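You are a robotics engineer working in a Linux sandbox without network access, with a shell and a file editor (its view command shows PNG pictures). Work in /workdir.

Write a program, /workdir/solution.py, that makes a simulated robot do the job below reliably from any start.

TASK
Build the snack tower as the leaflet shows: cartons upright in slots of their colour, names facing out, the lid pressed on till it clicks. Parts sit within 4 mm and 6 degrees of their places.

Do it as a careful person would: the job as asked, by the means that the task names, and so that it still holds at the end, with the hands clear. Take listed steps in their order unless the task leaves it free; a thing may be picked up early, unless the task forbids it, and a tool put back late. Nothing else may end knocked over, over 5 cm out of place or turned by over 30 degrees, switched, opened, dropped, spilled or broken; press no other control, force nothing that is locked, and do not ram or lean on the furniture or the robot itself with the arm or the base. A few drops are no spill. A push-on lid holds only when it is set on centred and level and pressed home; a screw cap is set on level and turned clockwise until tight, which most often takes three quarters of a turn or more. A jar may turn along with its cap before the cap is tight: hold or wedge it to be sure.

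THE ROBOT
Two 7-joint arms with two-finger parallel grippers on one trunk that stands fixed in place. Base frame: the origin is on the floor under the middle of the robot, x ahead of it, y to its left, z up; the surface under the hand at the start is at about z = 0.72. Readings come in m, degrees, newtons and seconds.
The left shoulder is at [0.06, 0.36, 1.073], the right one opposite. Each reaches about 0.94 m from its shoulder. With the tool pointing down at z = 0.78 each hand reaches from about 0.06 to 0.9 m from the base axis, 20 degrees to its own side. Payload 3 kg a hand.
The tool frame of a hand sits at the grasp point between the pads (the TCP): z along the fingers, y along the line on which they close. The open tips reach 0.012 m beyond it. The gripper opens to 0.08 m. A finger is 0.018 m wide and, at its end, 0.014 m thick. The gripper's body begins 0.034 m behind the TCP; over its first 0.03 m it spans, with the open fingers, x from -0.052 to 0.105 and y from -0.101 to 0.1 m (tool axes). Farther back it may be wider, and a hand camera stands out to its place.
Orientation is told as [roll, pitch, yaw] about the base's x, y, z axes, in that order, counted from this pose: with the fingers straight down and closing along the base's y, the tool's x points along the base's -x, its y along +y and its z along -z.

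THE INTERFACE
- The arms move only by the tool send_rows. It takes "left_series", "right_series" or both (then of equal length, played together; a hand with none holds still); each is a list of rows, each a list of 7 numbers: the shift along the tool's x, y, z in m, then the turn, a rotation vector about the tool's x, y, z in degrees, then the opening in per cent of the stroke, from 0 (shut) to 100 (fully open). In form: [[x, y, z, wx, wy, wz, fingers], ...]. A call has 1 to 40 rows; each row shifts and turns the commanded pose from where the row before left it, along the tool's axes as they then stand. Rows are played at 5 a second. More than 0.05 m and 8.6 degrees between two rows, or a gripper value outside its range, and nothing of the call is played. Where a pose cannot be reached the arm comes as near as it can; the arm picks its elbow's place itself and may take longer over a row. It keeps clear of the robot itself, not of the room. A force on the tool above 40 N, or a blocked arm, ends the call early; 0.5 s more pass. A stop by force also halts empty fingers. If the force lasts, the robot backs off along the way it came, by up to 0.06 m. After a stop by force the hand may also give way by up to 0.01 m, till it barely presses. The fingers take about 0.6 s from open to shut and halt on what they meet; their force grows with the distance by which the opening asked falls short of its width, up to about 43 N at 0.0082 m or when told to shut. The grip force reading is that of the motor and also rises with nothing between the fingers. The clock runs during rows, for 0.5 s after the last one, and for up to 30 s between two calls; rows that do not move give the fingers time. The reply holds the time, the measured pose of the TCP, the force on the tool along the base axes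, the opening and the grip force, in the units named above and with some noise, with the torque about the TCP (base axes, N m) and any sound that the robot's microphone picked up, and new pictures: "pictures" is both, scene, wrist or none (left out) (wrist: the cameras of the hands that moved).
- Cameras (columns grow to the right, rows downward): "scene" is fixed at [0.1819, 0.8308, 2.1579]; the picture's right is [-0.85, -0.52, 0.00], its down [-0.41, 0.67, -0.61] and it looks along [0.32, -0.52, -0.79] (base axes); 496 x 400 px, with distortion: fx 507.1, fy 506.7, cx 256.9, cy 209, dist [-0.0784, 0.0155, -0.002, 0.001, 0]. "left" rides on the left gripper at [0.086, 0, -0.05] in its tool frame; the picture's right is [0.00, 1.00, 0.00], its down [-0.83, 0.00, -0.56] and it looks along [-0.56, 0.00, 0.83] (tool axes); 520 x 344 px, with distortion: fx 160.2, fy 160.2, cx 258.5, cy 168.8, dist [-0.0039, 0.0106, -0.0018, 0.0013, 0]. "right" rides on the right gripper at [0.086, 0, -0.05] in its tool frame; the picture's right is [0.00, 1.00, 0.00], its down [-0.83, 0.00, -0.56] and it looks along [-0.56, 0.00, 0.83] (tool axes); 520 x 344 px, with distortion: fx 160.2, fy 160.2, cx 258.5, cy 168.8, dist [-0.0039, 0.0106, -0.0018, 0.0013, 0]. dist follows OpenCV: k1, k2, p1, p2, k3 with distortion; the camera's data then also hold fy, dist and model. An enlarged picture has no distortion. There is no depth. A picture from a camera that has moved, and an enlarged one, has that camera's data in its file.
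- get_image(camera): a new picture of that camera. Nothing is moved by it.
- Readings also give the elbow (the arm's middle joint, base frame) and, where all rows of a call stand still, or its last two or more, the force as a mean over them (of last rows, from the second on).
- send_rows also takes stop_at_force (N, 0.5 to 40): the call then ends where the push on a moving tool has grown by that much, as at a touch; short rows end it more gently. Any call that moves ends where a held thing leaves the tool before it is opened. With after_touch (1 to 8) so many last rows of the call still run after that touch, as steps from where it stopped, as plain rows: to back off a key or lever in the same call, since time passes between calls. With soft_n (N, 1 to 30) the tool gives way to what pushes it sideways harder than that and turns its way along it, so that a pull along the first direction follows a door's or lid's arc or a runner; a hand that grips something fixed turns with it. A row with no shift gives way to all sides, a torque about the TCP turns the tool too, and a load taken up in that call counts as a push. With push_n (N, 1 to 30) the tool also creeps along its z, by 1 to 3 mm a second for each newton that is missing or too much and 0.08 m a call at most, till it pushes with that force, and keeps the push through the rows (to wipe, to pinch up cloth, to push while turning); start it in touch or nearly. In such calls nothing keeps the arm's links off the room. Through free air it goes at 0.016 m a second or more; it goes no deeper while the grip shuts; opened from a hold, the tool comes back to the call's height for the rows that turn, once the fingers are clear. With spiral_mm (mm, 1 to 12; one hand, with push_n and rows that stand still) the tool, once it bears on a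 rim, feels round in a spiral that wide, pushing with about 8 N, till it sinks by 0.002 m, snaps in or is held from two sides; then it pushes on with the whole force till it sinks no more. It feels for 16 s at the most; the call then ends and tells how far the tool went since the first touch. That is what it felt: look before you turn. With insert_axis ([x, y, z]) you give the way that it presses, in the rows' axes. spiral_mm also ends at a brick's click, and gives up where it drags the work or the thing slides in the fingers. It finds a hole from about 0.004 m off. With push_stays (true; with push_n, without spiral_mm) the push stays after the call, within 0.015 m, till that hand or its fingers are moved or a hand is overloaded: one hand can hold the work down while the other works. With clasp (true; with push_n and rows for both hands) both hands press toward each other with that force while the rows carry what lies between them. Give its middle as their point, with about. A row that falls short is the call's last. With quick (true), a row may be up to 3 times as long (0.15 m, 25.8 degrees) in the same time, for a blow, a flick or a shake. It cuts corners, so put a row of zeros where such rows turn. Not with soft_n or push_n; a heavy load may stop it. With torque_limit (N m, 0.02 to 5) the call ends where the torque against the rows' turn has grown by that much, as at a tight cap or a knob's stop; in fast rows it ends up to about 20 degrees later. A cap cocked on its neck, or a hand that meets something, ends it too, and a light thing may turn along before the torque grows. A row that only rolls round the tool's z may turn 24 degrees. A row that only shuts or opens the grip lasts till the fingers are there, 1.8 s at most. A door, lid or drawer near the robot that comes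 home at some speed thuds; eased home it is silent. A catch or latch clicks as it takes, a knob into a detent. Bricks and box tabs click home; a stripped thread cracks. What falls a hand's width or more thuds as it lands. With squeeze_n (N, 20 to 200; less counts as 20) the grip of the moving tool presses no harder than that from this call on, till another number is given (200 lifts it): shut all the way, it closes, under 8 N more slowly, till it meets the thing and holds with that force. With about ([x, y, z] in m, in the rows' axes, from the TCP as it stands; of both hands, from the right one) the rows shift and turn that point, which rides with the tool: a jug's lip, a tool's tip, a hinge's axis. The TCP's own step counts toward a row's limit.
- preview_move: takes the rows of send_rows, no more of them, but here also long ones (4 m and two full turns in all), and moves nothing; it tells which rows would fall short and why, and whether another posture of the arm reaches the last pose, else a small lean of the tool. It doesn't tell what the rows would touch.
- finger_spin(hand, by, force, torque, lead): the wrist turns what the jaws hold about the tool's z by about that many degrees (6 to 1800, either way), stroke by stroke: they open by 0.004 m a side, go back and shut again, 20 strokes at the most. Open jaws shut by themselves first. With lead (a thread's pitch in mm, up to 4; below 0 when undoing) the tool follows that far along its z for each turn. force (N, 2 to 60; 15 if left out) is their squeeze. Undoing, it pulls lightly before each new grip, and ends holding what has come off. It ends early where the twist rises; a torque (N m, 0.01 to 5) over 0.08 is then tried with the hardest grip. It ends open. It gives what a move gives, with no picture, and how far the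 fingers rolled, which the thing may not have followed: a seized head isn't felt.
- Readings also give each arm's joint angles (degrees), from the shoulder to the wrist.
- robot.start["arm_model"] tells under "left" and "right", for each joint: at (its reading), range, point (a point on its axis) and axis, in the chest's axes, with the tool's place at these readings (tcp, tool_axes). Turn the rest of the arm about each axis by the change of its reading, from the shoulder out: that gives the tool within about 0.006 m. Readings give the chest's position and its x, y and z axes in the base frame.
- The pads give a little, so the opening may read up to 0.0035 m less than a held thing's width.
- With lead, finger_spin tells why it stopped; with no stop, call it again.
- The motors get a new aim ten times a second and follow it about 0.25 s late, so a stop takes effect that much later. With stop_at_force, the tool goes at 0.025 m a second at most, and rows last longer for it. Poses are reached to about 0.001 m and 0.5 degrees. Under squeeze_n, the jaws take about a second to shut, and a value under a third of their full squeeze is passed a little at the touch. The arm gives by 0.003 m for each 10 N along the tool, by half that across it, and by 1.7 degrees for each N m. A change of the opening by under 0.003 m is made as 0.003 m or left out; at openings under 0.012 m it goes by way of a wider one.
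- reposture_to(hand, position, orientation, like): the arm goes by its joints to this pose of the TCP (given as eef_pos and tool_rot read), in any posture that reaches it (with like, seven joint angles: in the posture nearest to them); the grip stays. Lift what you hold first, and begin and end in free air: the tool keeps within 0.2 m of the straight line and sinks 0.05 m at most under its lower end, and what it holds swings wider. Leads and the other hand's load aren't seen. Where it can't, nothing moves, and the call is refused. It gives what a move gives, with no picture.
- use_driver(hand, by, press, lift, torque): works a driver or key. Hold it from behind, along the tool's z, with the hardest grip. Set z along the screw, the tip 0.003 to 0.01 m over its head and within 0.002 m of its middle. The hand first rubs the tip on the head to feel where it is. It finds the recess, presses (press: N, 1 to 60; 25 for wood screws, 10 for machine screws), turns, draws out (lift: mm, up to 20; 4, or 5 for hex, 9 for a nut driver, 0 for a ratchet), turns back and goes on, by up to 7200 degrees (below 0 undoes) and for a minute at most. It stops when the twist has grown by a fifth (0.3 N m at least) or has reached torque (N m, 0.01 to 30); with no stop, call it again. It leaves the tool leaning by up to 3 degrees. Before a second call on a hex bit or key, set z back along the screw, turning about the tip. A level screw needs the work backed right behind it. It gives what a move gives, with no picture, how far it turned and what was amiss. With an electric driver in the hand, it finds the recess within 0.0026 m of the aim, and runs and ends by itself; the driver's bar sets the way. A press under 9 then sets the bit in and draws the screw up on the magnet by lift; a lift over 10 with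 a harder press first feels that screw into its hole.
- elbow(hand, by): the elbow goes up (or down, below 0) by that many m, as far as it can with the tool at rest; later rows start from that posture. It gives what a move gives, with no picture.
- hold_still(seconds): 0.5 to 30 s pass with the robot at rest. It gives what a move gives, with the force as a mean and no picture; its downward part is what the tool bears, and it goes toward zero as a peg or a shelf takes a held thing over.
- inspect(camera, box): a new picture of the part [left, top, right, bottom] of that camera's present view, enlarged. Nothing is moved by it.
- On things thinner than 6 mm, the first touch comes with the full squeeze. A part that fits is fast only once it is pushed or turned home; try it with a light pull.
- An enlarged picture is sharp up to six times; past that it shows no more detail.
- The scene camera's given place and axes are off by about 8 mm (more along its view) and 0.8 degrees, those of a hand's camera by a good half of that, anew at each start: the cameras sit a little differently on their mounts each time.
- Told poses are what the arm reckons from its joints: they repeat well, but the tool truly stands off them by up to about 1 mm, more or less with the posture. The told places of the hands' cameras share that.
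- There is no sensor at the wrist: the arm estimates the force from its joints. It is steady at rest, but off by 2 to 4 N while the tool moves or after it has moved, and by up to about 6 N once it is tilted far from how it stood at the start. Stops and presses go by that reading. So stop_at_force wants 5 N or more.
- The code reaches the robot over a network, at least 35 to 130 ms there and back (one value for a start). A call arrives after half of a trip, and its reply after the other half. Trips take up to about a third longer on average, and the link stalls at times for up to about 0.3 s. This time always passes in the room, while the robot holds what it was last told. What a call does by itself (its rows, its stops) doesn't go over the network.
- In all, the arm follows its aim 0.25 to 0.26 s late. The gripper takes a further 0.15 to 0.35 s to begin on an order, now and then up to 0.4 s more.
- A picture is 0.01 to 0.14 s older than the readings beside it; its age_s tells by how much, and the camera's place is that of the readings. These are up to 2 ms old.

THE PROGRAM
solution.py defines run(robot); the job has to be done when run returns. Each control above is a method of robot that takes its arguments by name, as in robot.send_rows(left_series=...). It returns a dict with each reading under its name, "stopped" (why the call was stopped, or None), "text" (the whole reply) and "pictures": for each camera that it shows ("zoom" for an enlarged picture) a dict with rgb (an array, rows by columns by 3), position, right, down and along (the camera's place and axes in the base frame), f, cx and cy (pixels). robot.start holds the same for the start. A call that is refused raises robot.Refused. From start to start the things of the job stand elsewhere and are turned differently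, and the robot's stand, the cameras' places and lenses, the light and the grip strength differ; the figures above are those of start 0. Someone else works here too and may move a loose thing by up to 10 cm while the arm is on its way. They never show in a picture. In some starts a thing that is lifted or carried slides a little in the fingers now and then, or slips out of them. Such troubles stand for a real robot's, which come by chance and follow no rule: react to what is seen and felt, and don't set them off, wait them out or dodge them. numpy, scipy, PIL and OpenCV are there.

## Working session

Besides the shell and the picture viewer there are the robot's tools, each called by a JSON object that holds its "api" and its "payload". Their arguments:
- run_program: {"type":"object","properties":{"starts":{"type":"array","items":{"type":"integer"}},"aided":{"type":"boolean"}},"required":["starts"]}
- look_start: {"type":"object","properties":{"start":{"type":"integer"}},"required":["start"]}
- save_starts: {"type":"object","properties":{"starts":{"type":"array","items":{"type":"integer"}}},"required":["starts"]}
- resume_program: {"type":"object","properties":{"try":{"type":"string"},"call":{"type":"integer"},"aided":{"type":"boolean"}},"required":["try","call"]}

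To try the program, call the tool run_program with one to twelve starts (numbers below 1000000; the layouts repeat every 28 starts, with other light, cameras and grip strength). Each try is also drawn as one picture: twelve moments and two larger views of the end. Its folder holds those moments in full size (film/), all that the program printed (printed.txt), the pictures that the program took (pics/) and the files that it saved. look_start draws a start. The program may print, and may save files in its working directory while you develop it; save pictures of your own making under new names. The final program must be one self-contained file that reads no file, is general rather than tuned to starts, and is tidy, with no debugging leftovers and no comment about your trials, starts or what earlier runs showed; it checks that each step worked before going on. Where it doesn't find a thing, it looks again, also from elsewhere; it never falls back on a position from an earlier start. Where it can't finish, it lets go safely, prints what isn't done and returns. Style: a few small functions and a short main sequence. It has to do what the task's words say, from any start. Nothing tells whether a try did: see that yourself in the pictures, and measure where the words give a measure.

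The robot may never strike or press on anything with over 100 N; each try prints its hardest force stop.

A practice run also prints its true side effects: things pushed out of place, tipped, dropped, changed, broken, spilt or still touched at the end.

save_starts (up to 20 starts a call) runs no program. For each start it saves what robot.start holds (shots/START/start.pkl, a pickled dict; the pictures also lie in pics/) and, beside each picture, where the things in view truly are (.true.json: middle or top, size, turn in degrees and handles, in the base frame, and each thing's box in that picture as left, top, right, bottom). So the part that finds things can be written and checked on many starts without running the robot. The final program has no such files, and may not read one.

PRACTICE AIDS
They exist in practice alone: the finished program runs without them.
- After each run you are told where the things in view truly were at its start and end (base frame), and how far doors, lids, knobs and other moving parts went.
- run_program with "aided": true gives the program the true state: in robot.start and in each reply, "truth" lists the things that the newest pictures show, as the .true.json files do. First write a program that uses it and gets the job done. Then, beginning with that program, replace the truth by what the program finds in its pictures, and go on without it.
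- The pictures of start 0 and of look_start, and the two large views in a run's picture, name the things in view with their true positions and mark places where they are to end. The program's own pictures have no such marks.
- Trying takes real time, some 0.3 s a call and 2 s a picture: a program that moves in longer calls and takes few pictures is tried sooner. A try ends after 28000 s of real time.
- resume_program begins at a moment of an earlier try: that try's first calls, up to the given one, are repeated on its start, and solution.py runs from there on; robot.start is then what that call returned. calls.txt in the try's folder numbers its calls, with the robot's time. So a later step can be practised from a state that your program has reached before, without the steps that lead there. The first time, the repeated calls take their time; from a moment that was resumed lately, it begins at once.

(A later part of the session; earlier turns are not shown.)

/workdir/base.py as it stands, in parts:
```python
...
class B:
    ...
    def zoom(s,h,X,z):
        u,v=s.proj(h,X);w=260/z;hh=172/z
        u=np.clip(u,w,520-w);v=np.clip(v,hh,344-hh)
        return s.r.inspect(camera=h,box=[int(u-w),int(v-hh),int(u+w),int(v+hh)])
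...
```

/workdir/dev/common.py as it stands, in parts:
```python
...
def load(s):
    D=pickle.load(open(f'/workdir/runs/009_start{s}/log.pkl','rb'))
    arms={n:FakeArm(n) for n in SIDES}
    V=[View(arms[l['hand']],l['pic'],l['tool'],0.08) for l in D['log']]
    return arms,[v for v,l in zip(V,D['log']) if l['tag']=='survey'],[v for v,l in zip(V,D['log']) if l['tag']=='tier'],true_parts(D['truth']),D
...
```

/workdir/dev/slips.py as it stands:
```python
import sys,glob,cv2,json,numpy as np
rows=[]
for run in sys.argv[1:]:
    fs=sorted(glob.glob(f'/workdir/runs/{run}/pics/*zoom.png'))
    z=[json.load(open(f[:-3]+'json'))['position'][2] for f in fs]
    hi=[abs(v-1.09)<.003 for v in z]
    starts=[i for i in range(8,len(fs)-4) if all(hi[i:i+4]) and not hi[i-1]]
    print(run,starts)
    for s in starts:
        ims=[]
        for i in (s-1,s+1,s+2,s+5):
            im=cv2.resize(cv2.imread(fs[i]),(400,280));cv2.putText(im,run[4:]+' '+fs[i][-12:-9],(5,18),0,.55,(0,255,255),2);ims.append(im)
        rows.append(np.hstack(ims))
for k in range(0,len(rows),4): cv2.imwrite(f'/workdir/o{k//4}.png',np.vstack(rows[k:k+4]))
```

{"api": "run_program", "payload": {"starts": [156,157,158,159,160,161,162,163,164,165,166,167], "aided": false}}

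```text
start 156: the program ran to its end; ended at 577 s after 301 calls; force stops 0; side effects: none; picture: runs/046_start156/film.png
truly, at the start (base frame, m): large round tier middle [0.696, 0.03, 0.731], turned -90.0 degrees; yellow wafer carton middle [0.546, 0.006, 0.764], turned 138.0 degrees; green cracker carton middle [0.761, 0.229, 0.764], turned -161.0 degrees; yellow wafer carton middle [0.546, 0.104, 0.764], turned -113.0 degrees; green cracker carton middle [0.511, 0.255, 0.764], turned -91.0 degrees; yellow wafer carton middle [0.678, 0.298, 0.764], turned 40.0 degrees; green cracker carton middle [0.47, 0.173, 0.764], turned 123.0 degrees; gold square column middle [0.564, 0.182, 0.771], turned 173.0 degrees; small round tier middle [0.734, -0.257, 0.762], turned 89.0 degrees; purple sweet carton middle [0.532, -0.225, 0.755], turned -148.0 degrees; purple sweet carton middle [0.693, 0.199, 0.755], turned 10.0 degrees; purple sweet carton middle [0.537, -0.304, 0.755], turned 64.0 degrees; purple sweet carton middle [0.47, -0.016, 0.755], turned 35.0 degrees; pink thank-you topper middle [0.576, -0.245, 0.78], turned -90.0 degrees; round lid with gold knob middle [0.584, -0.122, 0.738], turned -91.0 degrees; banknote on a skewer middle [0.552, -0.4, 0.849], turned -90.0 degrees
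truly, at the end (base frame, m): large round tier middle [0.696, 0.03, 0.731], turned -90.0 degrees; yellow wafer carton middle [0.737, -0.025, 0.77], turned 30.0 degrees; green cracker carton middle [0.77, 0.03, 0.77], turned 91.0 degrees; yellow wafer carton middle [0.64, 0.031, 0.77], turned -91.0 degrees; green cracker carton middle [0.672, 0.087, 0.77], turned -149.0 degrees; yellow wafer carton middle [0.737, 0.086, 0.77], turned 150.0 degrees; green cracker carton middle [0.672, -0.026, 0.77], turned -29.0 degrees; gold square column middle [0.705, 0.03, 0.777], turned -180.0 degrees; small round tier middle [0.705, 0.03, 0.858], turned 0.0 degrees; purple sweet carton middle [0.705, 0.068, 0.857], turned -180.0 degrees; purple sweet carton middle [0.667, 0.029, 0.857], turned -90.0 degrees; purple sweet carton middle [0.745, 0.03, 0.857], turned 90.0 degrees; purple sweet carton middle [0.706, -0.009, 0.857], turned 0.0 degrees; pink thank-you topper middle [0.707, 0.029, 0.96], turned -90.0 degrees; round lid with gold knob middle [0.705, 0.03, 0.912], turned 178.0 degrees; banknote on a skewer middle [0.492, -0.445, 0.849], turned -90.0 degrees
The tower is built.

start 157: the program ran to its end; ended at 563 s after 303 calls; force stops 0; side effects: none; picture: runs/046_start157/film.png
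truly, at the start (base frame, m): large round tier middle [0.73, -0.118, 0.731], turned -91.0 degrees; yellow wafer carton middle [0.545, -0.159, 0.764], turned -11.0 degrees; green cracker carton middle [0.506, 0.149, 0.764], turned -103.0 degrees; yellow wafer carton middle [0.858, 0.08, 0.764], turned 64.0 degrees; green cracker carton middle [0.55, 0.051, 0.764], turned -147.0 degrees; yellow wafer carton middle [0.757, 0.056, 0.764], turned 161.0 degrees; green cracker carton middle [0.637, 0.159, 0.764], turned -34.0 degrees; gold square column middle [0.618, 0.068, 0.771], turned -23.0 degrees; small round tier middle [0.782, -0.393, 0.762], turned -179.0 degrees; purple sweet carton middle [0.632, 0.001, 0.755], turned 168.0 degrees; purple sweet carton middle [0.518, -0.083, 0.755], turned -22.0 degrees; purple sweet carton middle [0.8, -0.286, 0.755], turned -107.0 degrees; purple sweet carton middle [0.581, -0.451, 0.755], turned 159.0 degrees; pink thank-you topper middle [0.626, -0.395, 0.78], turned -90.0 degrees; round lid with gold knob middle [0.644, -0.282, 0.738], turned -97.0 degrees; banknote on a skewer middle [0.602, -0.55, 0.849], turned -90.0 degrees
truly, at the end (base frame, m): large round tier middle [0.73, -0.118, 0.731], turned -91.0 degrees; yellow wafer carton middle [0.772, -0.062, 0.77], turned 150.0 degrees; green cracker carton middle [0.707, -0.062, 0.77], turned -151.0 degrees; yellow wafer carton middle [0.771, -0.175, 0.77], turned 29.0 degrees; green cracker carton middle [0.706, -0.175, 0.77], turned -30.0 degrees; yellow wafer carton middle [0.673, -0.118, 0.77], turned -91.0 degrees; green cracker carton middle [0.804, -0.119, 0.77], turned 89.0 degrees; gold square column middle [0.738, -0.118, 0.777], turned 179.0 degrees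; small round tier middle [0.738, -0.118, 0.858], turned 88.0 degrees; purple sweet carton middle [0.7, -0.117, 0.857], turned -92.0 degrees; purple sweet carton middle [0.737, -0.157, 0.857], turned -2.0 degrees; purple sweet carton middle [0.778, -0.119, 0.857], turned 88.0 degrees; purple sweet carton middle [0.74, -0.08, 0.857], turned 178.0 degrees; pink thank-you topper middle [0.737, -0.119, 0.96], turned -95.0 degrees; round lid with gold knob middle [0.738, -0.118, 0.912], turned -145.0 degrees; banknote on a skewer middle [0.542, -0.595, 0.849], turned -90.0 degrees
The tower is built.

start 158: the program ran to its end; ended at 641 s after 332 calls; force stops 0; side effects: none; picture: runs/046_start158/film.png
truly, at the start (base frame, m): large round tier middle [0.796, 0.03, 0.731], turned -90.0 degrees; yellow wafer carton middle [0.789, 0.246, 0.764], turned 109.0 degrees; green cracker carton middle [0.634, 0.003, 0.764], turned -94.0 degrees; yellow wafer carton middle [0.698, 0.19, 0.764], turned 34.0 degrees; green cracker carton middle [0.603, 0.251, 0.764], turned 178.0 degrees; yellow wafer carton middle [0.637, 0.092, 0.764], turned -78.0 degrees; green cracker carton middle [0.575, 0.181, 0.764], turned -6.0 degrees; gold square column middle [0.71, 0.277, 0.771], turned -57.0 degrees; small round tier middle [0.767, -0.259, 0.762], turned 97.0 degrees; purple sweet carton middle [0.583, 0.124, 0.755], turned 95.0 degrees; purple sweet carton middle [0.579, -0.227, 0.755], turned -101.0 degrees; purple sweet carton middle [0.875, -0.106, 0.755], turned 158.0 degrees; purple sweet carton middle [0.776, -0.111, 0.755], turned 99.0 degrees; pink thank-you topper middle [0.676, -0.245, 0.78], turned -90.0 degrees; round lid with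 gold knob middle [0.616, -0.108, 0.738], turned -91.0 degrees; banknote on a skewer middle [0.652, -0.4, 0.849], turned -90.0 degrees
truly, at the end (base frame, m): large round tier middle [0.739, 0.006, 0.731], turned -55.0 degrees; yellow wafer carton middle [0.74, 0.076, 0.77], turned -175.0 degrees; green cracker carton middle [0.688, 0.038, 0.77], turned -115.0 degrees; yellow wafer carton middle [0.693, -0.026, 0.77], turned -54.0 degrees; green cracker carton middle [0.752, -0.054, 0.77], turned 4.0 degrees; yellow wafer carton middle [0.805, -0.016, 0.77], turned 65.0 degrees; green cracker carton middle [0.799, 0.048, 0.77], turned 125.0 degrees; gold square column middle [0.747, 0.011, 0.777], turned -145.0 degrees; small round tier middle [0.747, 0.011, 0.858], turned 35.0 degrees; purple sweet carton middle [0.725, 0.043, 0.857], turned -145.0 degrees; purple sweet carton middle [0.769, -0.021, 0.857], turned 34.0 degrees; purple sweet carton middle [0.779, 0.033, 0.857], turned 124.0 degrees; purple sweet carton middle [0.714, -0.011, 0.857], turned -56.0 degrees; pink thank-you topper middle [0.748, 0.01, 0.96], turned -57.0 degrees; round lid with gold knob middle [0.747, 0.011, 0.912], turned -149.0 degrees; banknote on a skewer middle [0.592, -0.445, 0.849], turned -90.0 degrees
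The tower is built.

start 159: the program ran to its end; ended at 530 s after 300 calls; force stops 0; side effects: none; picture: runs/046_start159/film.png
truly, at the start (base frame, m): large round tier middle [0.751, -0.134, 0.731], turned -93.0 degrees; yellow wafer carton middle [0.654, 0.044, 0.764], turned 77.0 degrees; green cracker carton middle [0.634, 0.132, 0.764], turned -36.0 degrees; yellow wafer carton middle [0.728, 0.179, 0.764], turned 150.0 degrees; green cracker carton middle [0.561, 0.084, 0.764], turned -5.0 degrees; yellow wafer carton middle [0.742, 0.107, 0.764], turned 146.0 degrees; green cracker carton middle [0.702, 0.016, 0.764], turned 82.0 degrees; gold square column middle [0.839, 0.029, 0.771], turned -88.0 degrees; small round tier middle [0.773, -0.428, 0.762], turned 175.0 degrees; purple sweet carton middle [0.537, -0.138, 0.755], turned -170.0 degrees; purple sweet carton middle [0.665, -0.411, 0.755], turned 105.0 degrees; purple sweet carton middle [0.507, -0.392, 0.755], turned -66.0 degrees; purple sweet carton middle [0.582, -0.474, 0.755], turned -25.0 degrees; pink thank-you topper middle [0.626, -0.395, 0.78], turned -90.0 degrees; round lid with gold knob middle [0.55, -0.267, 0.738], turned 162.0 degrees; banknote on a skewer middle [0.602, -0.55, 0.849], turned -90.0 degrees
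truly, at the end (base frame, m): large round tier middle [0.751, -0.134, 0.731], turned -93.0 degrees; yellow wafer carton middle [0.789, -0.192, 0.77], turned 27.0 degrees; green cracker carton middle [0.724, -0.189, 0.77], turned -32.0 degrees; yellow wafer carton middle [0.694, -0.131, 0.77], turned -93.0 degrees; green cracker carton middle [0.73, -0.077, 0.77], turned -153.0 degrees; yellow wafer carton middle [0.795, -0.08, 0.77], turned 147.0 degrees; green cracker carton middle [0.824, -0.137, 0.77], turned 89.0 degrees; gold square column middle [0.759, -0.134, 0.777], turned -1.0 degrees; small round tier middle [0.76, -0.134, 0.858], turned 89.0 degrees; purple sweet carton middle [0.721, -0.133, 0.857], turned -92.0 degrees; purple sweet carton middle [0.76, -0.095, 0.857], turned 179.0 degrees; purple sweet carton middle [0.759, -0.174, 0.857], turned -1.0 degrees; pink thank-you topper middle [0.758, -0.134, 0.96], turned -92.0 degrees; round lid with gold knob middle [0.76, -0.134, 0.912], turned 114.0 degrees; banknote on a skewer middle [0.542, -0.595, 0.849], turned -90.0 degrees; banknote on a skewer middle [0.602, -0.55, 0.849], turned -90.0 degrees
The tower is built.

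start 160: the program ran to its end; ended at 556 s after 290 calls; force stops 0; side effects: none; picture: runs/046_start160/film.png
truly, at the start (base frame, m): large round tier middle [0.696, -0.07, 0.731], turned -90.0 degrees; yellow wafer carton middle [0.545, 0.079, 0.764], turned 174.0 degrees; green cracker carton middle [0.452, 0.077, 0.764], turned 85.0 degrees; yellow wafer carton middle [0.717, 0.107, 0.764], turned -20.0 degrees; green cracker carton middle [0.513, -0.025, 0.764], turned -74.0 degrees; yellow wafer carton middle [0.593, 0.159, 0.764], turned 160.0 degrees; green cracker carton middle [0.438, 0.17, 0.764], turned -80.0 degrees; gold square column middle [0.505, 0.193, 0.771], turned -139.0 degrees; small round tier middle [0.698, -0.368, 0.762], turned -81.0 degrees; purple sweet carton middle [0.526, -0.315, 0.755], turned -165.0 degrees; purple sweet carton middle [0.463, -0.372, 0.755], turned -73.0 degrees; purple sweet carton middle [0.543, -0.085, 0.755], turned 30.0 degrees; purple sweet carton middle [0.531, -0.379, 0.755], turned -108.0 degrees; pink thank-you topper middle [0.576, -0.345, 0.78], turned -90.0 degrees; round lid with gold knob middle [0.547, -0.233, 0.738], turned -90.0 degrees; banknote on a skewer middle [0.552, -0.5, 0.849], turned -90.0 degrees
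truly, at the end (base frame, m): large round tier middle [0.696, -0.07, 0.731], turned -90.0 degrees; yellow wafer carton middle [0.738, -0.014, 0.77], turned 150.0 degrees; green cracker carton middle [0.77, -0.07, 0.77], turned 90.0 degrees; yellow wafer carton middle [0.641, -0.069, 0.77], turned -90.0 degrees; green cracker carton middle [0.673, -0.014, 0.77], turned -150.0 degrees; yellow wafer carton middle [0.737, -0.126, 0.77], turned 30.0 degrees; green cracker carton middle [0.672, -0.126, 0.77], turned -30.0 degrees; gold square column middle [0.705, -0.07, 0.777], turned 89.0 degrees; small round tier middle [0.705, -0.07, 0.858], turned 179.0 degrees; purple sweet carton middle [0.705, -0.031, 0.857], turned 179.0 degrees; purple sweet carton middle [0.704, -0.109, 0.857], turned -1.0 degrees; purple sweet carton middle [0.666, -0.07, 0.857], turned -91.0 degrees; purple sweet carton middle [0.744, -0.07, 0.857], turned 89.0 degrees; pink thank-you topper middle [0.705, -0.07, 0.96], turned -92.0 degrees; round lid with gold knob middle [0.705, -0.07, 0.912], turned 175.0 degrees; banknote on a skewer middle [0.492, -0.545, 0.849], turned -90.0 degrees
The tower is built.

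start 161: the program ran to its end; ended at 542 s after 294 calls; force stops 0; side effects: none; picture: runs/046_start161/film.png
truly, at the start (base frame, m): large round tier middle [0.796, -0.07, 0.731], turned -90.0 degrees; yellow wafer carton middle [0.597, 0.003, 0.764], turned -164.0 degrees; green cracker carton middle [0.646, 0.182, 0.764], turned 167.0 degrees; yellow wafer carton middle [0.801, 0.087, 0.764], turned 24.0 degrees; green cracker carton middle [0.569, 0.141, 0.764], turned 75.0 degrees; yellow wafer carton middle [0.742, 0.151, 0.764], turned 120.0 degrees; green cracker carton middle [0.563, -0.116, 0.764], turned 124.0 degrees; gold square column middle [0.597, 0.071, 0.771], turned 138.0 degrees; small round tier middle [0.825, -0.268, 0.762], turned -22.0 degrees; purple sweet carton middle [0.718, -0.34, 0.755], turned 96.0 degrees; purple sweet carton middle [0.632, -0.372, 0.755], turned 137.0 degrees; purple sweet carton middle [0.564, -0.293, 0.755], turned 42.0 degrees; purple sweet carton middle [0.593, -0.178, 0.755], turned -103.0 degrees; pink thank-you topper middle [0.676, -0.345, 0.78], turned -90.0 degrees; round lid with gold knob middle [0.675, -0.22, 0.738], turned -90.0 degrees; banknote on a skewer middle [0.652, -0.5, 0.849], turned -90.0 degrees
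truly, at the end (base frame, m): large round tier middle [0.738, -0.07, 0.731], turned -90.0 degrees; yellow wafer carton middle [0.78, -0.126, 0.77], turned 30.0 degrees; green cracker carton middle [0.714, -0.013, 0.77], turned -150.0 degrees; yellow wafer carton middle [0.682, -0.069, 0.77], turned -90.0 degrees; green cracker carton middle [0.714, -0.126, 0.77], turned -30.0 degrees; yellow wafer carton middle [0.78, -0.013, 0.77], turned 151.0 degrees; green cracker carton middle [0.812, -0.07, 0.77], turned 90.0 degrees; gold square column middle [0.747, -0.07, 0.777], turned 0.0 degrees; small round tier middle [0.747, -0.07, 0.858], turned 180.0 degrees; purple sweet carton middle [0.747, -0.031, 0.857], turned 180.0 degrees; purple sweet carton middle [0.786, -0.071, 0.857], turned 90.0 degrees; purple sweet carton middle [0.708, -0.071, 0.857], turned -90.0 degrees; purple sweet carton middle [0.747, -0.109, 0.857], turned 0.0 degrees; pink thank-you topper middle [0.746, -0.071, 0.96], turned -91.0 degrees; round lid with gold knob middle [0.747, -0.07, 0.912], turned 178.0 degrees; banknote on a skewer middle [0.592, -0.545, 0.849], turned -90.0 degrees
The tower is built.

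start 162: the program ran to its end; ended at 568 s after 289 calls; force stops 0; side effects: none; picture: runs/046_start162/film.png
truly, at the start (base frame, m): large round tier middle [0.696, 0.03, 0.731], turned -90.0 degrees; yellow wafer carton middle [0.47, -0.061, 0.764], turned 114.0 degrees; green cracker carton middle [0.498, 0.153, 0.764], turned 75.0 degrees; yellow wafer carton middle [0.684, 0.171, 0.764], turned 170.0 degrees; green cracker carton middle [0.532, 0.008, 0.764], turned -31.0 degrees; yellow wafer carton middle [0.683, 0.282, 0.764], turned -114.0 degrees; green cracker carton middle [0.435, 0.076, 0.764], turned -65.0 degrees; gold square column middle [0.538, 0.216, 0.771], turned 84.0 degrees; small round tier middle [0.725, -0.238, 0.762], turned -95.0 degrees; purple sweet carton middle [0.455, -0.218, 0.755], turned 153.0 degrees; purple sweet carton middle [0.712, -0.139, 0.755], turned -16.0 degrees; purple sweet carton middle [0.555, 0.071, 0.755], turned -119.0 degrees; purple sweet carton middle [0.459, -0.282, 0.755], turned -71.0 degrees; pink thank-you topper middle [0.576, -0.245, 0.78], turned -90.0 degrees; round lid with gold knob middle [0.575, -0.12, 0.738], turned -90.0 degrees; banknote on a skewer middle [0.552, -0.4, 0.849], turned -90.0 degrees
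truly, at the end (base frame, m): large round tier middle [0.696, 0.03, 0.731], turned -90.0 degrees; yellow wafer carton middle [0.737, -0.025, 0.77], turned 30.0 degrees; green cracker carton middle [0.672, -0.026, 0.77], turned -28.0 degrees; yellow wafer carton middle [0.737, 0.085, 0.77], turned 150.0 degrees; green cracker carton middle [0.769, 0.031, 0.77], turned 90.0 degrees; yellow wafer carton middle [0.64, 0.029, 0.77], turned -90.0 degrees; green cracker carton middle [0.672, 0.087, 0.77], turned -150.0 degrees; gold square column middle [0.705, 0.03, 0.777], turned 90.0 degrees; small round tier middle [0.706, 0.031, 0.858], turned 90.0 degrees; purple sweet carton middle [0.705, 0.07, 0.857], turned -180.0 degrees; purple sweet carton middle [0.667, 0.03, 0.857], turned -91.0 degrees; purple sweet carton middle [0.745, 0.031, 0.857], turned 91.0 degrees; purple sweet carton middle [0.706, -0.008, 0.857], turned 0.0 degrees; pink thank-you topper middle [0.705, 0.03, 0.96], turned -91.0 degrees; round lid with gold knob middle [0.706, 0.031, 0.912], turned 178.0 degrees; banknote on a skewer middle [0.492, -0.445, 0.849], turned -90.0 degrees
The tower is built.

start 163: the program ran to its end; ended at 682 s after 338 calls; force stops 0; side effects: none; picture: runs/046_start163/film.png
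truly, at the start (base frame, m): large round tier middle [0.795, 0.049, 0.731], turned -90.0 degrees; yellow wafer carton middle [0.744, 0.186, 0.764], turned 179.0 degrees; green cracker carton middle [0.788, 0.231, 0.764], turned -174.0 degrees; yellow wafer carton middle [0.589, 0.036, 0.764], turned 141.0 degrees; green cracker carton middle [0.766, 0.292, 0.764], turned 148.0 degrees; yellow wafer carton middle [0.673, 0.187, 0.764], turned -40.0 degrees; green cracker carton middle [0.575, 0.29, 0.764], turned 79.0 degrees; gold square column middle [0.685, 0.253, 0.771], turned -175.0 degrees; small round tier middle [0.821, -0.182, 0.762], turned -82.0 degrees; purple sweet carton middle [0.65, 0.037, 0.755], turned 93.0 degrees; purple sweet carton middle [0.597, -0.322, 0.755], turned 170.0 degrees; purple sweet carton middle [0.845, -0.326, 0.755], turned -44.0 degrees; purple sweet carton middle [0.579, -0.032, 0.755], turned 177.0 degrees; pink thank-you topper middle [0.676, -0.246, 0.78], turned -90.0 degrees; round lid with gold knob middle [0.677, -0.122, 0.738], turned -92.0 degrees; banknote on a skewer middle [0.652, -0.4, 0.849], turned -90.0 degrees
truly, at the end (base frame, m): large round tier middle [0.767, 0.054, 0.731], turned -123.0 degrees; yellow wafer carton middle [0.721, 0.085, 0.77], turned -123.0 degrees; green cracker carton middle [0.716, 0.021, 0.77], turned -62.0 degrees; yellow wafer carton middle [0.832, 0.079, 0.77], turned 117.0 degrees; green cracker carton middle [0.778, 0.114, 0.77], turned 176.0 degrees; yellow wafer carton middle [0.771, -0.015, 0.77], turned -3.0 degrees; green cracker carton middle [0.829, 0.014, 0.77], turned 58.0 degrees; gold square column middle [0.774, 0.05, 0.777], turned -33.0 degrees; small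 round tier middle [0.775, 0.05, 0.858], turned -123.0 degrees; purple sweet carton middle [0.753, 0.018, 0.857], turned -32.0 degrees; purple sweet carton middle [0.741, 0.071, 0.857], turned -123.0 degrees; purple sweet carton middle [0.807, 0.029, 0.857], turned 57.0 degrees; purple sweet carton middle [0.796, 0.083, 0.857], turned 147.0 degrees; pink thank-you topper middle [0.774, 0.049, 0.96], turned -121.0 degrees; round lid with gold knob middle [0.775, 0.05, 0.912], turned -130.0 degrees; banknote on a skewer middle [0.592, -0.445, 0.849], turned -90.0 degrees
Looking again: the column is not where it was
The tower is built.

start 164: the program ran to its end; ended at 577 s after 296 calls; force stops 0; side effects: none; picture: runs/046_start164/film.png
truly, at the start (base frame, m): large round tier middle [0.731, 0.056, 0.731], turned -88.0 degrees; yellow wafer carton middle [0.848, 0.196, 0.764], turned 140.0 degrees; green cracker carton middle [0.567, 0.008, 0.764], turned 79.0 degrees; yellow wafer carton middle [0.604, 0.249, 0.764], turned 21.0 degrees; green cracker carton middle [0.538, 0.203, 0.764], turned 95.0 degrees; yellow wafer carton middle [0.68, 0.287, 0.764], turned -56.0 degrees; green cracker carton middle [0.762, 0.253, 0.764], turned 110.0 degrees; gold square column middle [0.788, 0.325, 0.771], turned -156.0 degrees; small round tier middle [0.725, -0.261, 0.762], turned -8.0 degrees; purple sweet carton middle [0.791, -0.079, 0.755], turned -169.0 degrees; purple sweet carton middle [0.557, -0.192, 0.755], turned 28.0 degrees; purple sweet carton middle [0.546, 0.077, 0.755], turned 104.0 degrees; purple sweet carton middle [0.526, -0.338, 0.755], turned -26.0 degrees; pink thank-you topper middle [0.626, -0.246, 0.78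], turned -90.0 degrees; round lid with gold knob middle [0.552, -0.102, 0.738], turned -93.0 degrees; banknote on a skewer middle [0.602, -0.4, 0.849], turned -90.0 degrees
truly, at the end (base frame, m): large round tier middle [0.731, 0.056, 0.731], turned -88.0 degrees; yellow wafer carton middle [0.774, 0.001, 0.77], turned 33.0 degrees; green cracker carton middle [0.705, 0.111, 0.77], turned -148.0 degrees; yellow wafer carton middle [0.675, 0.055, 0.77], turned -88.0 degrees; green cracker carton middle [0.709, -0.002, 0.77], turned -28.0 degrees; yellow wafer carton middle [0.77, 0.115, 0.77], turned 152.0 degrees; green cracker carton middle [0.805, 0.059, 0.77], turned 92.0 degrees; gold square column middle [0.74, 0.056, 0.777], turned 92.0 degrees; small round tier middle [0.74, 0.056, 0.858], turned 92.0 degrees; purple sweet carton middle [0.701, 0.055, 0.857], turned -88.0 degrees; purple sweet carton middle [0.779, 0.057, 0.857], turned 92.0 degrees; purple sweet carton middle [0.742, 0.017, 0.857], turned 2.0 degrees; purple sweet carton middle [0.739, 0.096, 0.857], turned -178.0 degrees; pink thank-you topper middle [0.74, 0.055, 0.96], turned -88.0 degrees; round lid with gold knob middle [0.74, 0.056, 0.912], turned 176.0 degrees; banknote on a skewer middle [0.542, -0.445, 0.849], turned -90.0 degrees
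The tower is built.

start 165: the program ran to its end; ended at 1016 s after 480 calls; force stops 0; side effects: none; picture: runs/046_start165/film.png
truly, at the start (base frame, m): large round tier middle [0.675, 0.038, 0.731], turned -86.0 degrees; yellow wafer carton middle [0.725, 0.273, 0.764], turned -12.0 degrees; green cracker carton middle [0.511, 0.193, 0.764], turned 73.0 degrees; yellow wafer carton middle [0.676, 0.19, 0.764], turned -31.0 degrees; green cracker carton middle [0.51, 0.273, 0.764], turned -167.0 degrees; yellow wafer carton middle [0.429, 0.256, 0.764], turned -80.0 degrees; green cracker carton middle [0.596, 0.204, 0.764], turned 115.0 degrees; gold square column middle [0.477, 0.0, 0.771], turned 20.0 degrees; small round tier middle [0.664, -0.286, 0.762], turned -4.0 degrees; purple sweet carton middle [0.522, 0.12, 0.755], turned -26.0 degrees; purple sweet carton middle [0.497, 0.064, 0.755], turned -73.0 degrees; purple sweet carton middle [0.549, -0.319, 0.755], turned -34.0 degrees; purple sweet carton middle [0.466, -0.275, 0.755], turned -152.0 degrees; pink thank-you topper middle [0.576, -0.245, 0.78], turned -90.0 degrees; round lid with gold knob middle [0.524, -0.135, 0.738], turned -84.0 degrees; banknote on a skewer middle [0.672, -0.4, 0.849], turned -90.0 degrees
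truly, at the end (base frame, m): large round tier middle [0.675, 0.039, 0.731], turned -86.0 degrees; yellow wafer carton middle [0.72, -0.014, 0.77], turned 34.0 degrees; green cracker carton middle [0.655, -0.019, 0.77], turned -26.0 degrees; yellow wafer carton middle [0.712, 0.098, 0.77], turned 154.0 degrees; green cracker carton middle [0.647, 0.093, 0.77], turned -146.0 degrees; yellow wafer carton middle [0.619, 0.034, 0.77], turned -86.0 degrees; green cracker carton middle [0.748, 0.044, 0.77], turned 94.0 degrees; gold square column middle [0.684, 0.04, 0.777], turned 4.0 degrees; small round tier middle [0.684, 0.04, 0.858], turned -86.0 degrees; purple sweet carton middle [0.723, 0.042, 0.857], turned 94.0 degrees; purple sweet carton middle [0.687, 0.001, 0.857], turned 4.0 degrees; purple sweet carton middle [0.681, 0.078, 0.857], turned -176.0 degrees; purple sweet carton middle [0.645, 0.037, 0.857], turned -86.0 degrees; pink thank-you topper middle [0.685, 0.039, 0.96], turned -85.0 degrees; round lid with gold knob middle [0.684, 0.04, 0.912], turned -134.0 degrees; banknote on a skewer middle [0.492, -0.445, 0.849], turned -90.0 degrees
Looking again: the green is not where it was
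Looking again: stopped in row 13 (left hand): the held thing left the tool; the commanded pose is now the measured one
Looking again: the purple is not where it was
Looking again: the hand met something on its way to the purple
The tower is built.

start 166: the program ran to its end; ended at 1169 s after 727 calls; force stops 0; side effects: none; picture: runs/046_start166/film.png
truly, at the start (base frame, m): large round tier middle [0.767, 0.038, 0.731], turned -88.0 degrees; yellow wafer carton middle [0.588, 0.229, 0.764], turned -23.0 degrees; green cracker carton middle [0.75, 0.28, 0.764], turned -52.0 degrees; yellow wafer carton middle [0.505, 0.301, 0.764], turned -57.0 degrees; green cracker carton middle [0.546, 0.054, 0.764], turned 169.0 degrees; yellow wafer carton middle [0.612, 0.318, 0.764], turned -20.0 degrees; green cracker carton middle [0.495, 0.143, 0.764], turned -60.0 degrees; gold square column middle [0.684, 0.18, 0.771], turned -42.0 degrees; small round tier middle [0.765, -0.267, 0.762], turned 168.0 degrees; purple sweet carton middle [0.628, -0.001, 0.755], turned 87.0 degrees; purple sweet carton middle [0.54, -0.128, 0.755], turned -118.0 degrees; purple sweet carton middle [0.549, -0.229, 0.755], turned 121.0 degrees; purple sweet carton middle [0.525, -0.299, 0.755], turned 159.0 degrees; pink thank-you topper middle [0.626, -0.245, 0.78], turned -90.0 degrees; round lid with gold knob middle [0.625, -0.12, 0.738], turned -90.0 degrees; banknote on a skewer middle [0.602, -0.4, 0.849], turned -90.0 degrees
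truly, at the end (base frame, m): large round tier middle [0.737, 0.078, 0.731], turned -87.0 degrees; yellow wafer carton middle [0.68, 0.075, 0.77], turned -87.0 degrees; green cracker carton middle [0.715, 0.02, 0.77], turned -27.0 degrees; yellow wafer carton middle [0.78, 0.024, 0.77], turned 32.0 degrees; green cracker carton middle [0.54, 0.06, 0.764], turned 120.0 degrees; yellow wafer carton middle [0.776, 0.136, 0.77], turned 152.0 degrees; green cracker carton middle [0.811, 0.081, 0.77], turned 92.0 degrees; gold square column middle [0.684, 0.18, 0.771], turned -42.0 degrees; small round tier middle [0.765, -0.267, 0.762], turned 168.0 degrees; purple sweet carton middle [0.628, -0.001, 0.755], turned 87.0 degrees; purple sweet carton middle [0.54, -0.128, 0.755], turned -118.0 degrees; purple sweet carton middle [0.549, -0.229, 0.755], turned 121.0 degrees; purple sweet carton middle [0.525, -0.299, 0.755], turned 159.0 degrees; pink thank-you topper middle [0.626, -0.245, 0.78], turned -90.0 degrees; round lid with gold knob middle [0.625, -0.12, 0.738], turned -90.0 degrees; banknote on a skewer middle [0.542, -0.445, 0.849], turned -90.0 degrees
Looking again: stopped in row 5 (left hand): the held thing left the tool; the commanded pose is now the measured one
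Looking again: stopped in row 4 (left hand): the held thing left the tool; the commanded pose is now the measured one
Looking again: the green is not where it was
Stopped: no way to move the next part
Not in place: green, column, small tier, purple, lid, topper

start 167: the program ran to its end; ended at 611 s after 305 calls; force stops 0; side effects: none; picture: runs/046_start167/film.png
truly, at the start (base frame, m): large round tier middle [0.808, -0.109, 0.731], turned -94.0 degrees; yellow wafer carton middle [0.551, -0.277, 0.764], turned -65.0 degrees; green cracker carton middle [0.606, 0.143, 0.764], turned -20.0 degrees; yellow wafer carton middle [0.852, 0.041, 0.764], turned -142.0 degrees; green cracker carton middle [0.624, -0.176, 0.764], turned -40.0 degrees; yellow wafer carton middle [0.544, -0.187, 0.764], turned -141.0 degrees; green cracker carton middle [0.761, 0.136, 0.764], turned 62.0 degrees; gold square column middle [0.671, 0.096, 0.771], turned 76.0 degrees; small round tier middle [0.822, -0.374, 0.762], turned -108.0 degrees; purple sweet carton middle [0.829, 0.111, 0.755], turned -81.0 degrees; purple sweet carton middle [0.585, -0.38, 0.755], turned -111.0 degrees; purple sweet carton middle [0.724, 0.029, 0.755], turned 67.0 degrees; purple sweet carton middle [0.571, -0.509, 0.755], turned 75.0 degrees; pink thank-you topper middle [0.676, -0.396, 0.78], turned -90.0 degrees; round lid with gold knob middle [0.675, -0.27, 0.738], turned -90.0 degrees; banknote on a skewer middle [0.652, -0.55, 0.849], turned -90.0 degrees
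truly, at the end (base frame, m): large round tier middle [0.764, -0.106, 0.731], turned -111.0 degrees; yellow wafer carton middle [0.782, -0.174, 0.77], turned 9.0 degrees; green cracker carton middle [0.832, -0.133, 0.77], turned 68.0 degrees; yellow wafer carton middle [0.822, -0.069, 0.77], turned 129.0 degrees; green cracker carton middle [0.721, -0.15, 0.77], turned -50.0 degrees; yellow wafer carton middle [0.712, -0.086, 0.77], turned -111.0 degrees; green cracker carton middle [0.762, -0.045, 0.77], turned -171.0 degrees; gold square column middle [0.772, -0.11, 0.777], turned -112.0 degrees; small round tier middle [0.772, -0.11, 0.858], turned 68.0 degrees; purple sweet carton middle [0.736, -0.096, 0.857], turned -112.0 degrees; purple sweet carton middle [0.808, -0.125, 0.857], turned 68.0 degrees; purple sweet carton middle [0.757, -0.146, 0.857], turned -22.0 degrees; purple sweet carton middle [0.787, -0.074, 0.857], turned 158.0 degrees; pink thank-you topper middle [0.771, -0.109, 0.96], turned -113.0 degrees; round lid with gold knob middle [0.772, -0.11, 0.912], turned 158.0 degrees; banknote on a skewer middle [0.597, -0.595, 0.849], turned -90.0 degrees
The tower is built.
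```

```bash
cd /workdir && cp solution.py final_v7.py && rm -rf src_v7 && cp -r src src_v7 && cat > dev/sheet.py <<'E'
import sys,glob,cv2,json,numpy as np
run=sys.argv[1];a,b=int(sys.argv[2]),int(sys.argv[3]);n=int(sys.argv[4]) if len(sys.argv)>4 else 6
fs=sorted(glob.glob(f'/workdir/runs/{run}/pics/*zoom.png'));w=1600//n;h=w*2//3
ims=[]
for i in range(a,min(b,len(fs))):
    im=cv2.resize(cv2.imread(fs[i]),(w,h),interpolation=cv2.INTER_AREA);p=json.load(open(fs[i][:-3]+'json'))['position']
    cv2.putText(im,'%d %.2f %.2f %.2f'%(i,*p),(3,14),0,.45,(0,255,255),1);ims.append(im)
while len(ims)%n: ims.append(ims[0]*0)
cv2.imwrite('/workdir/o.png',np.vstack([np.hstack(ims[i:i+n]) for i in range(0,len(ims),n)]));print(len(fs))
E
python3 dev/slips.py 046_start166; python3 dev/sheet.py 046_start166 36 84 6
```

```text
046_start166 [43, 91, 120]
191
```

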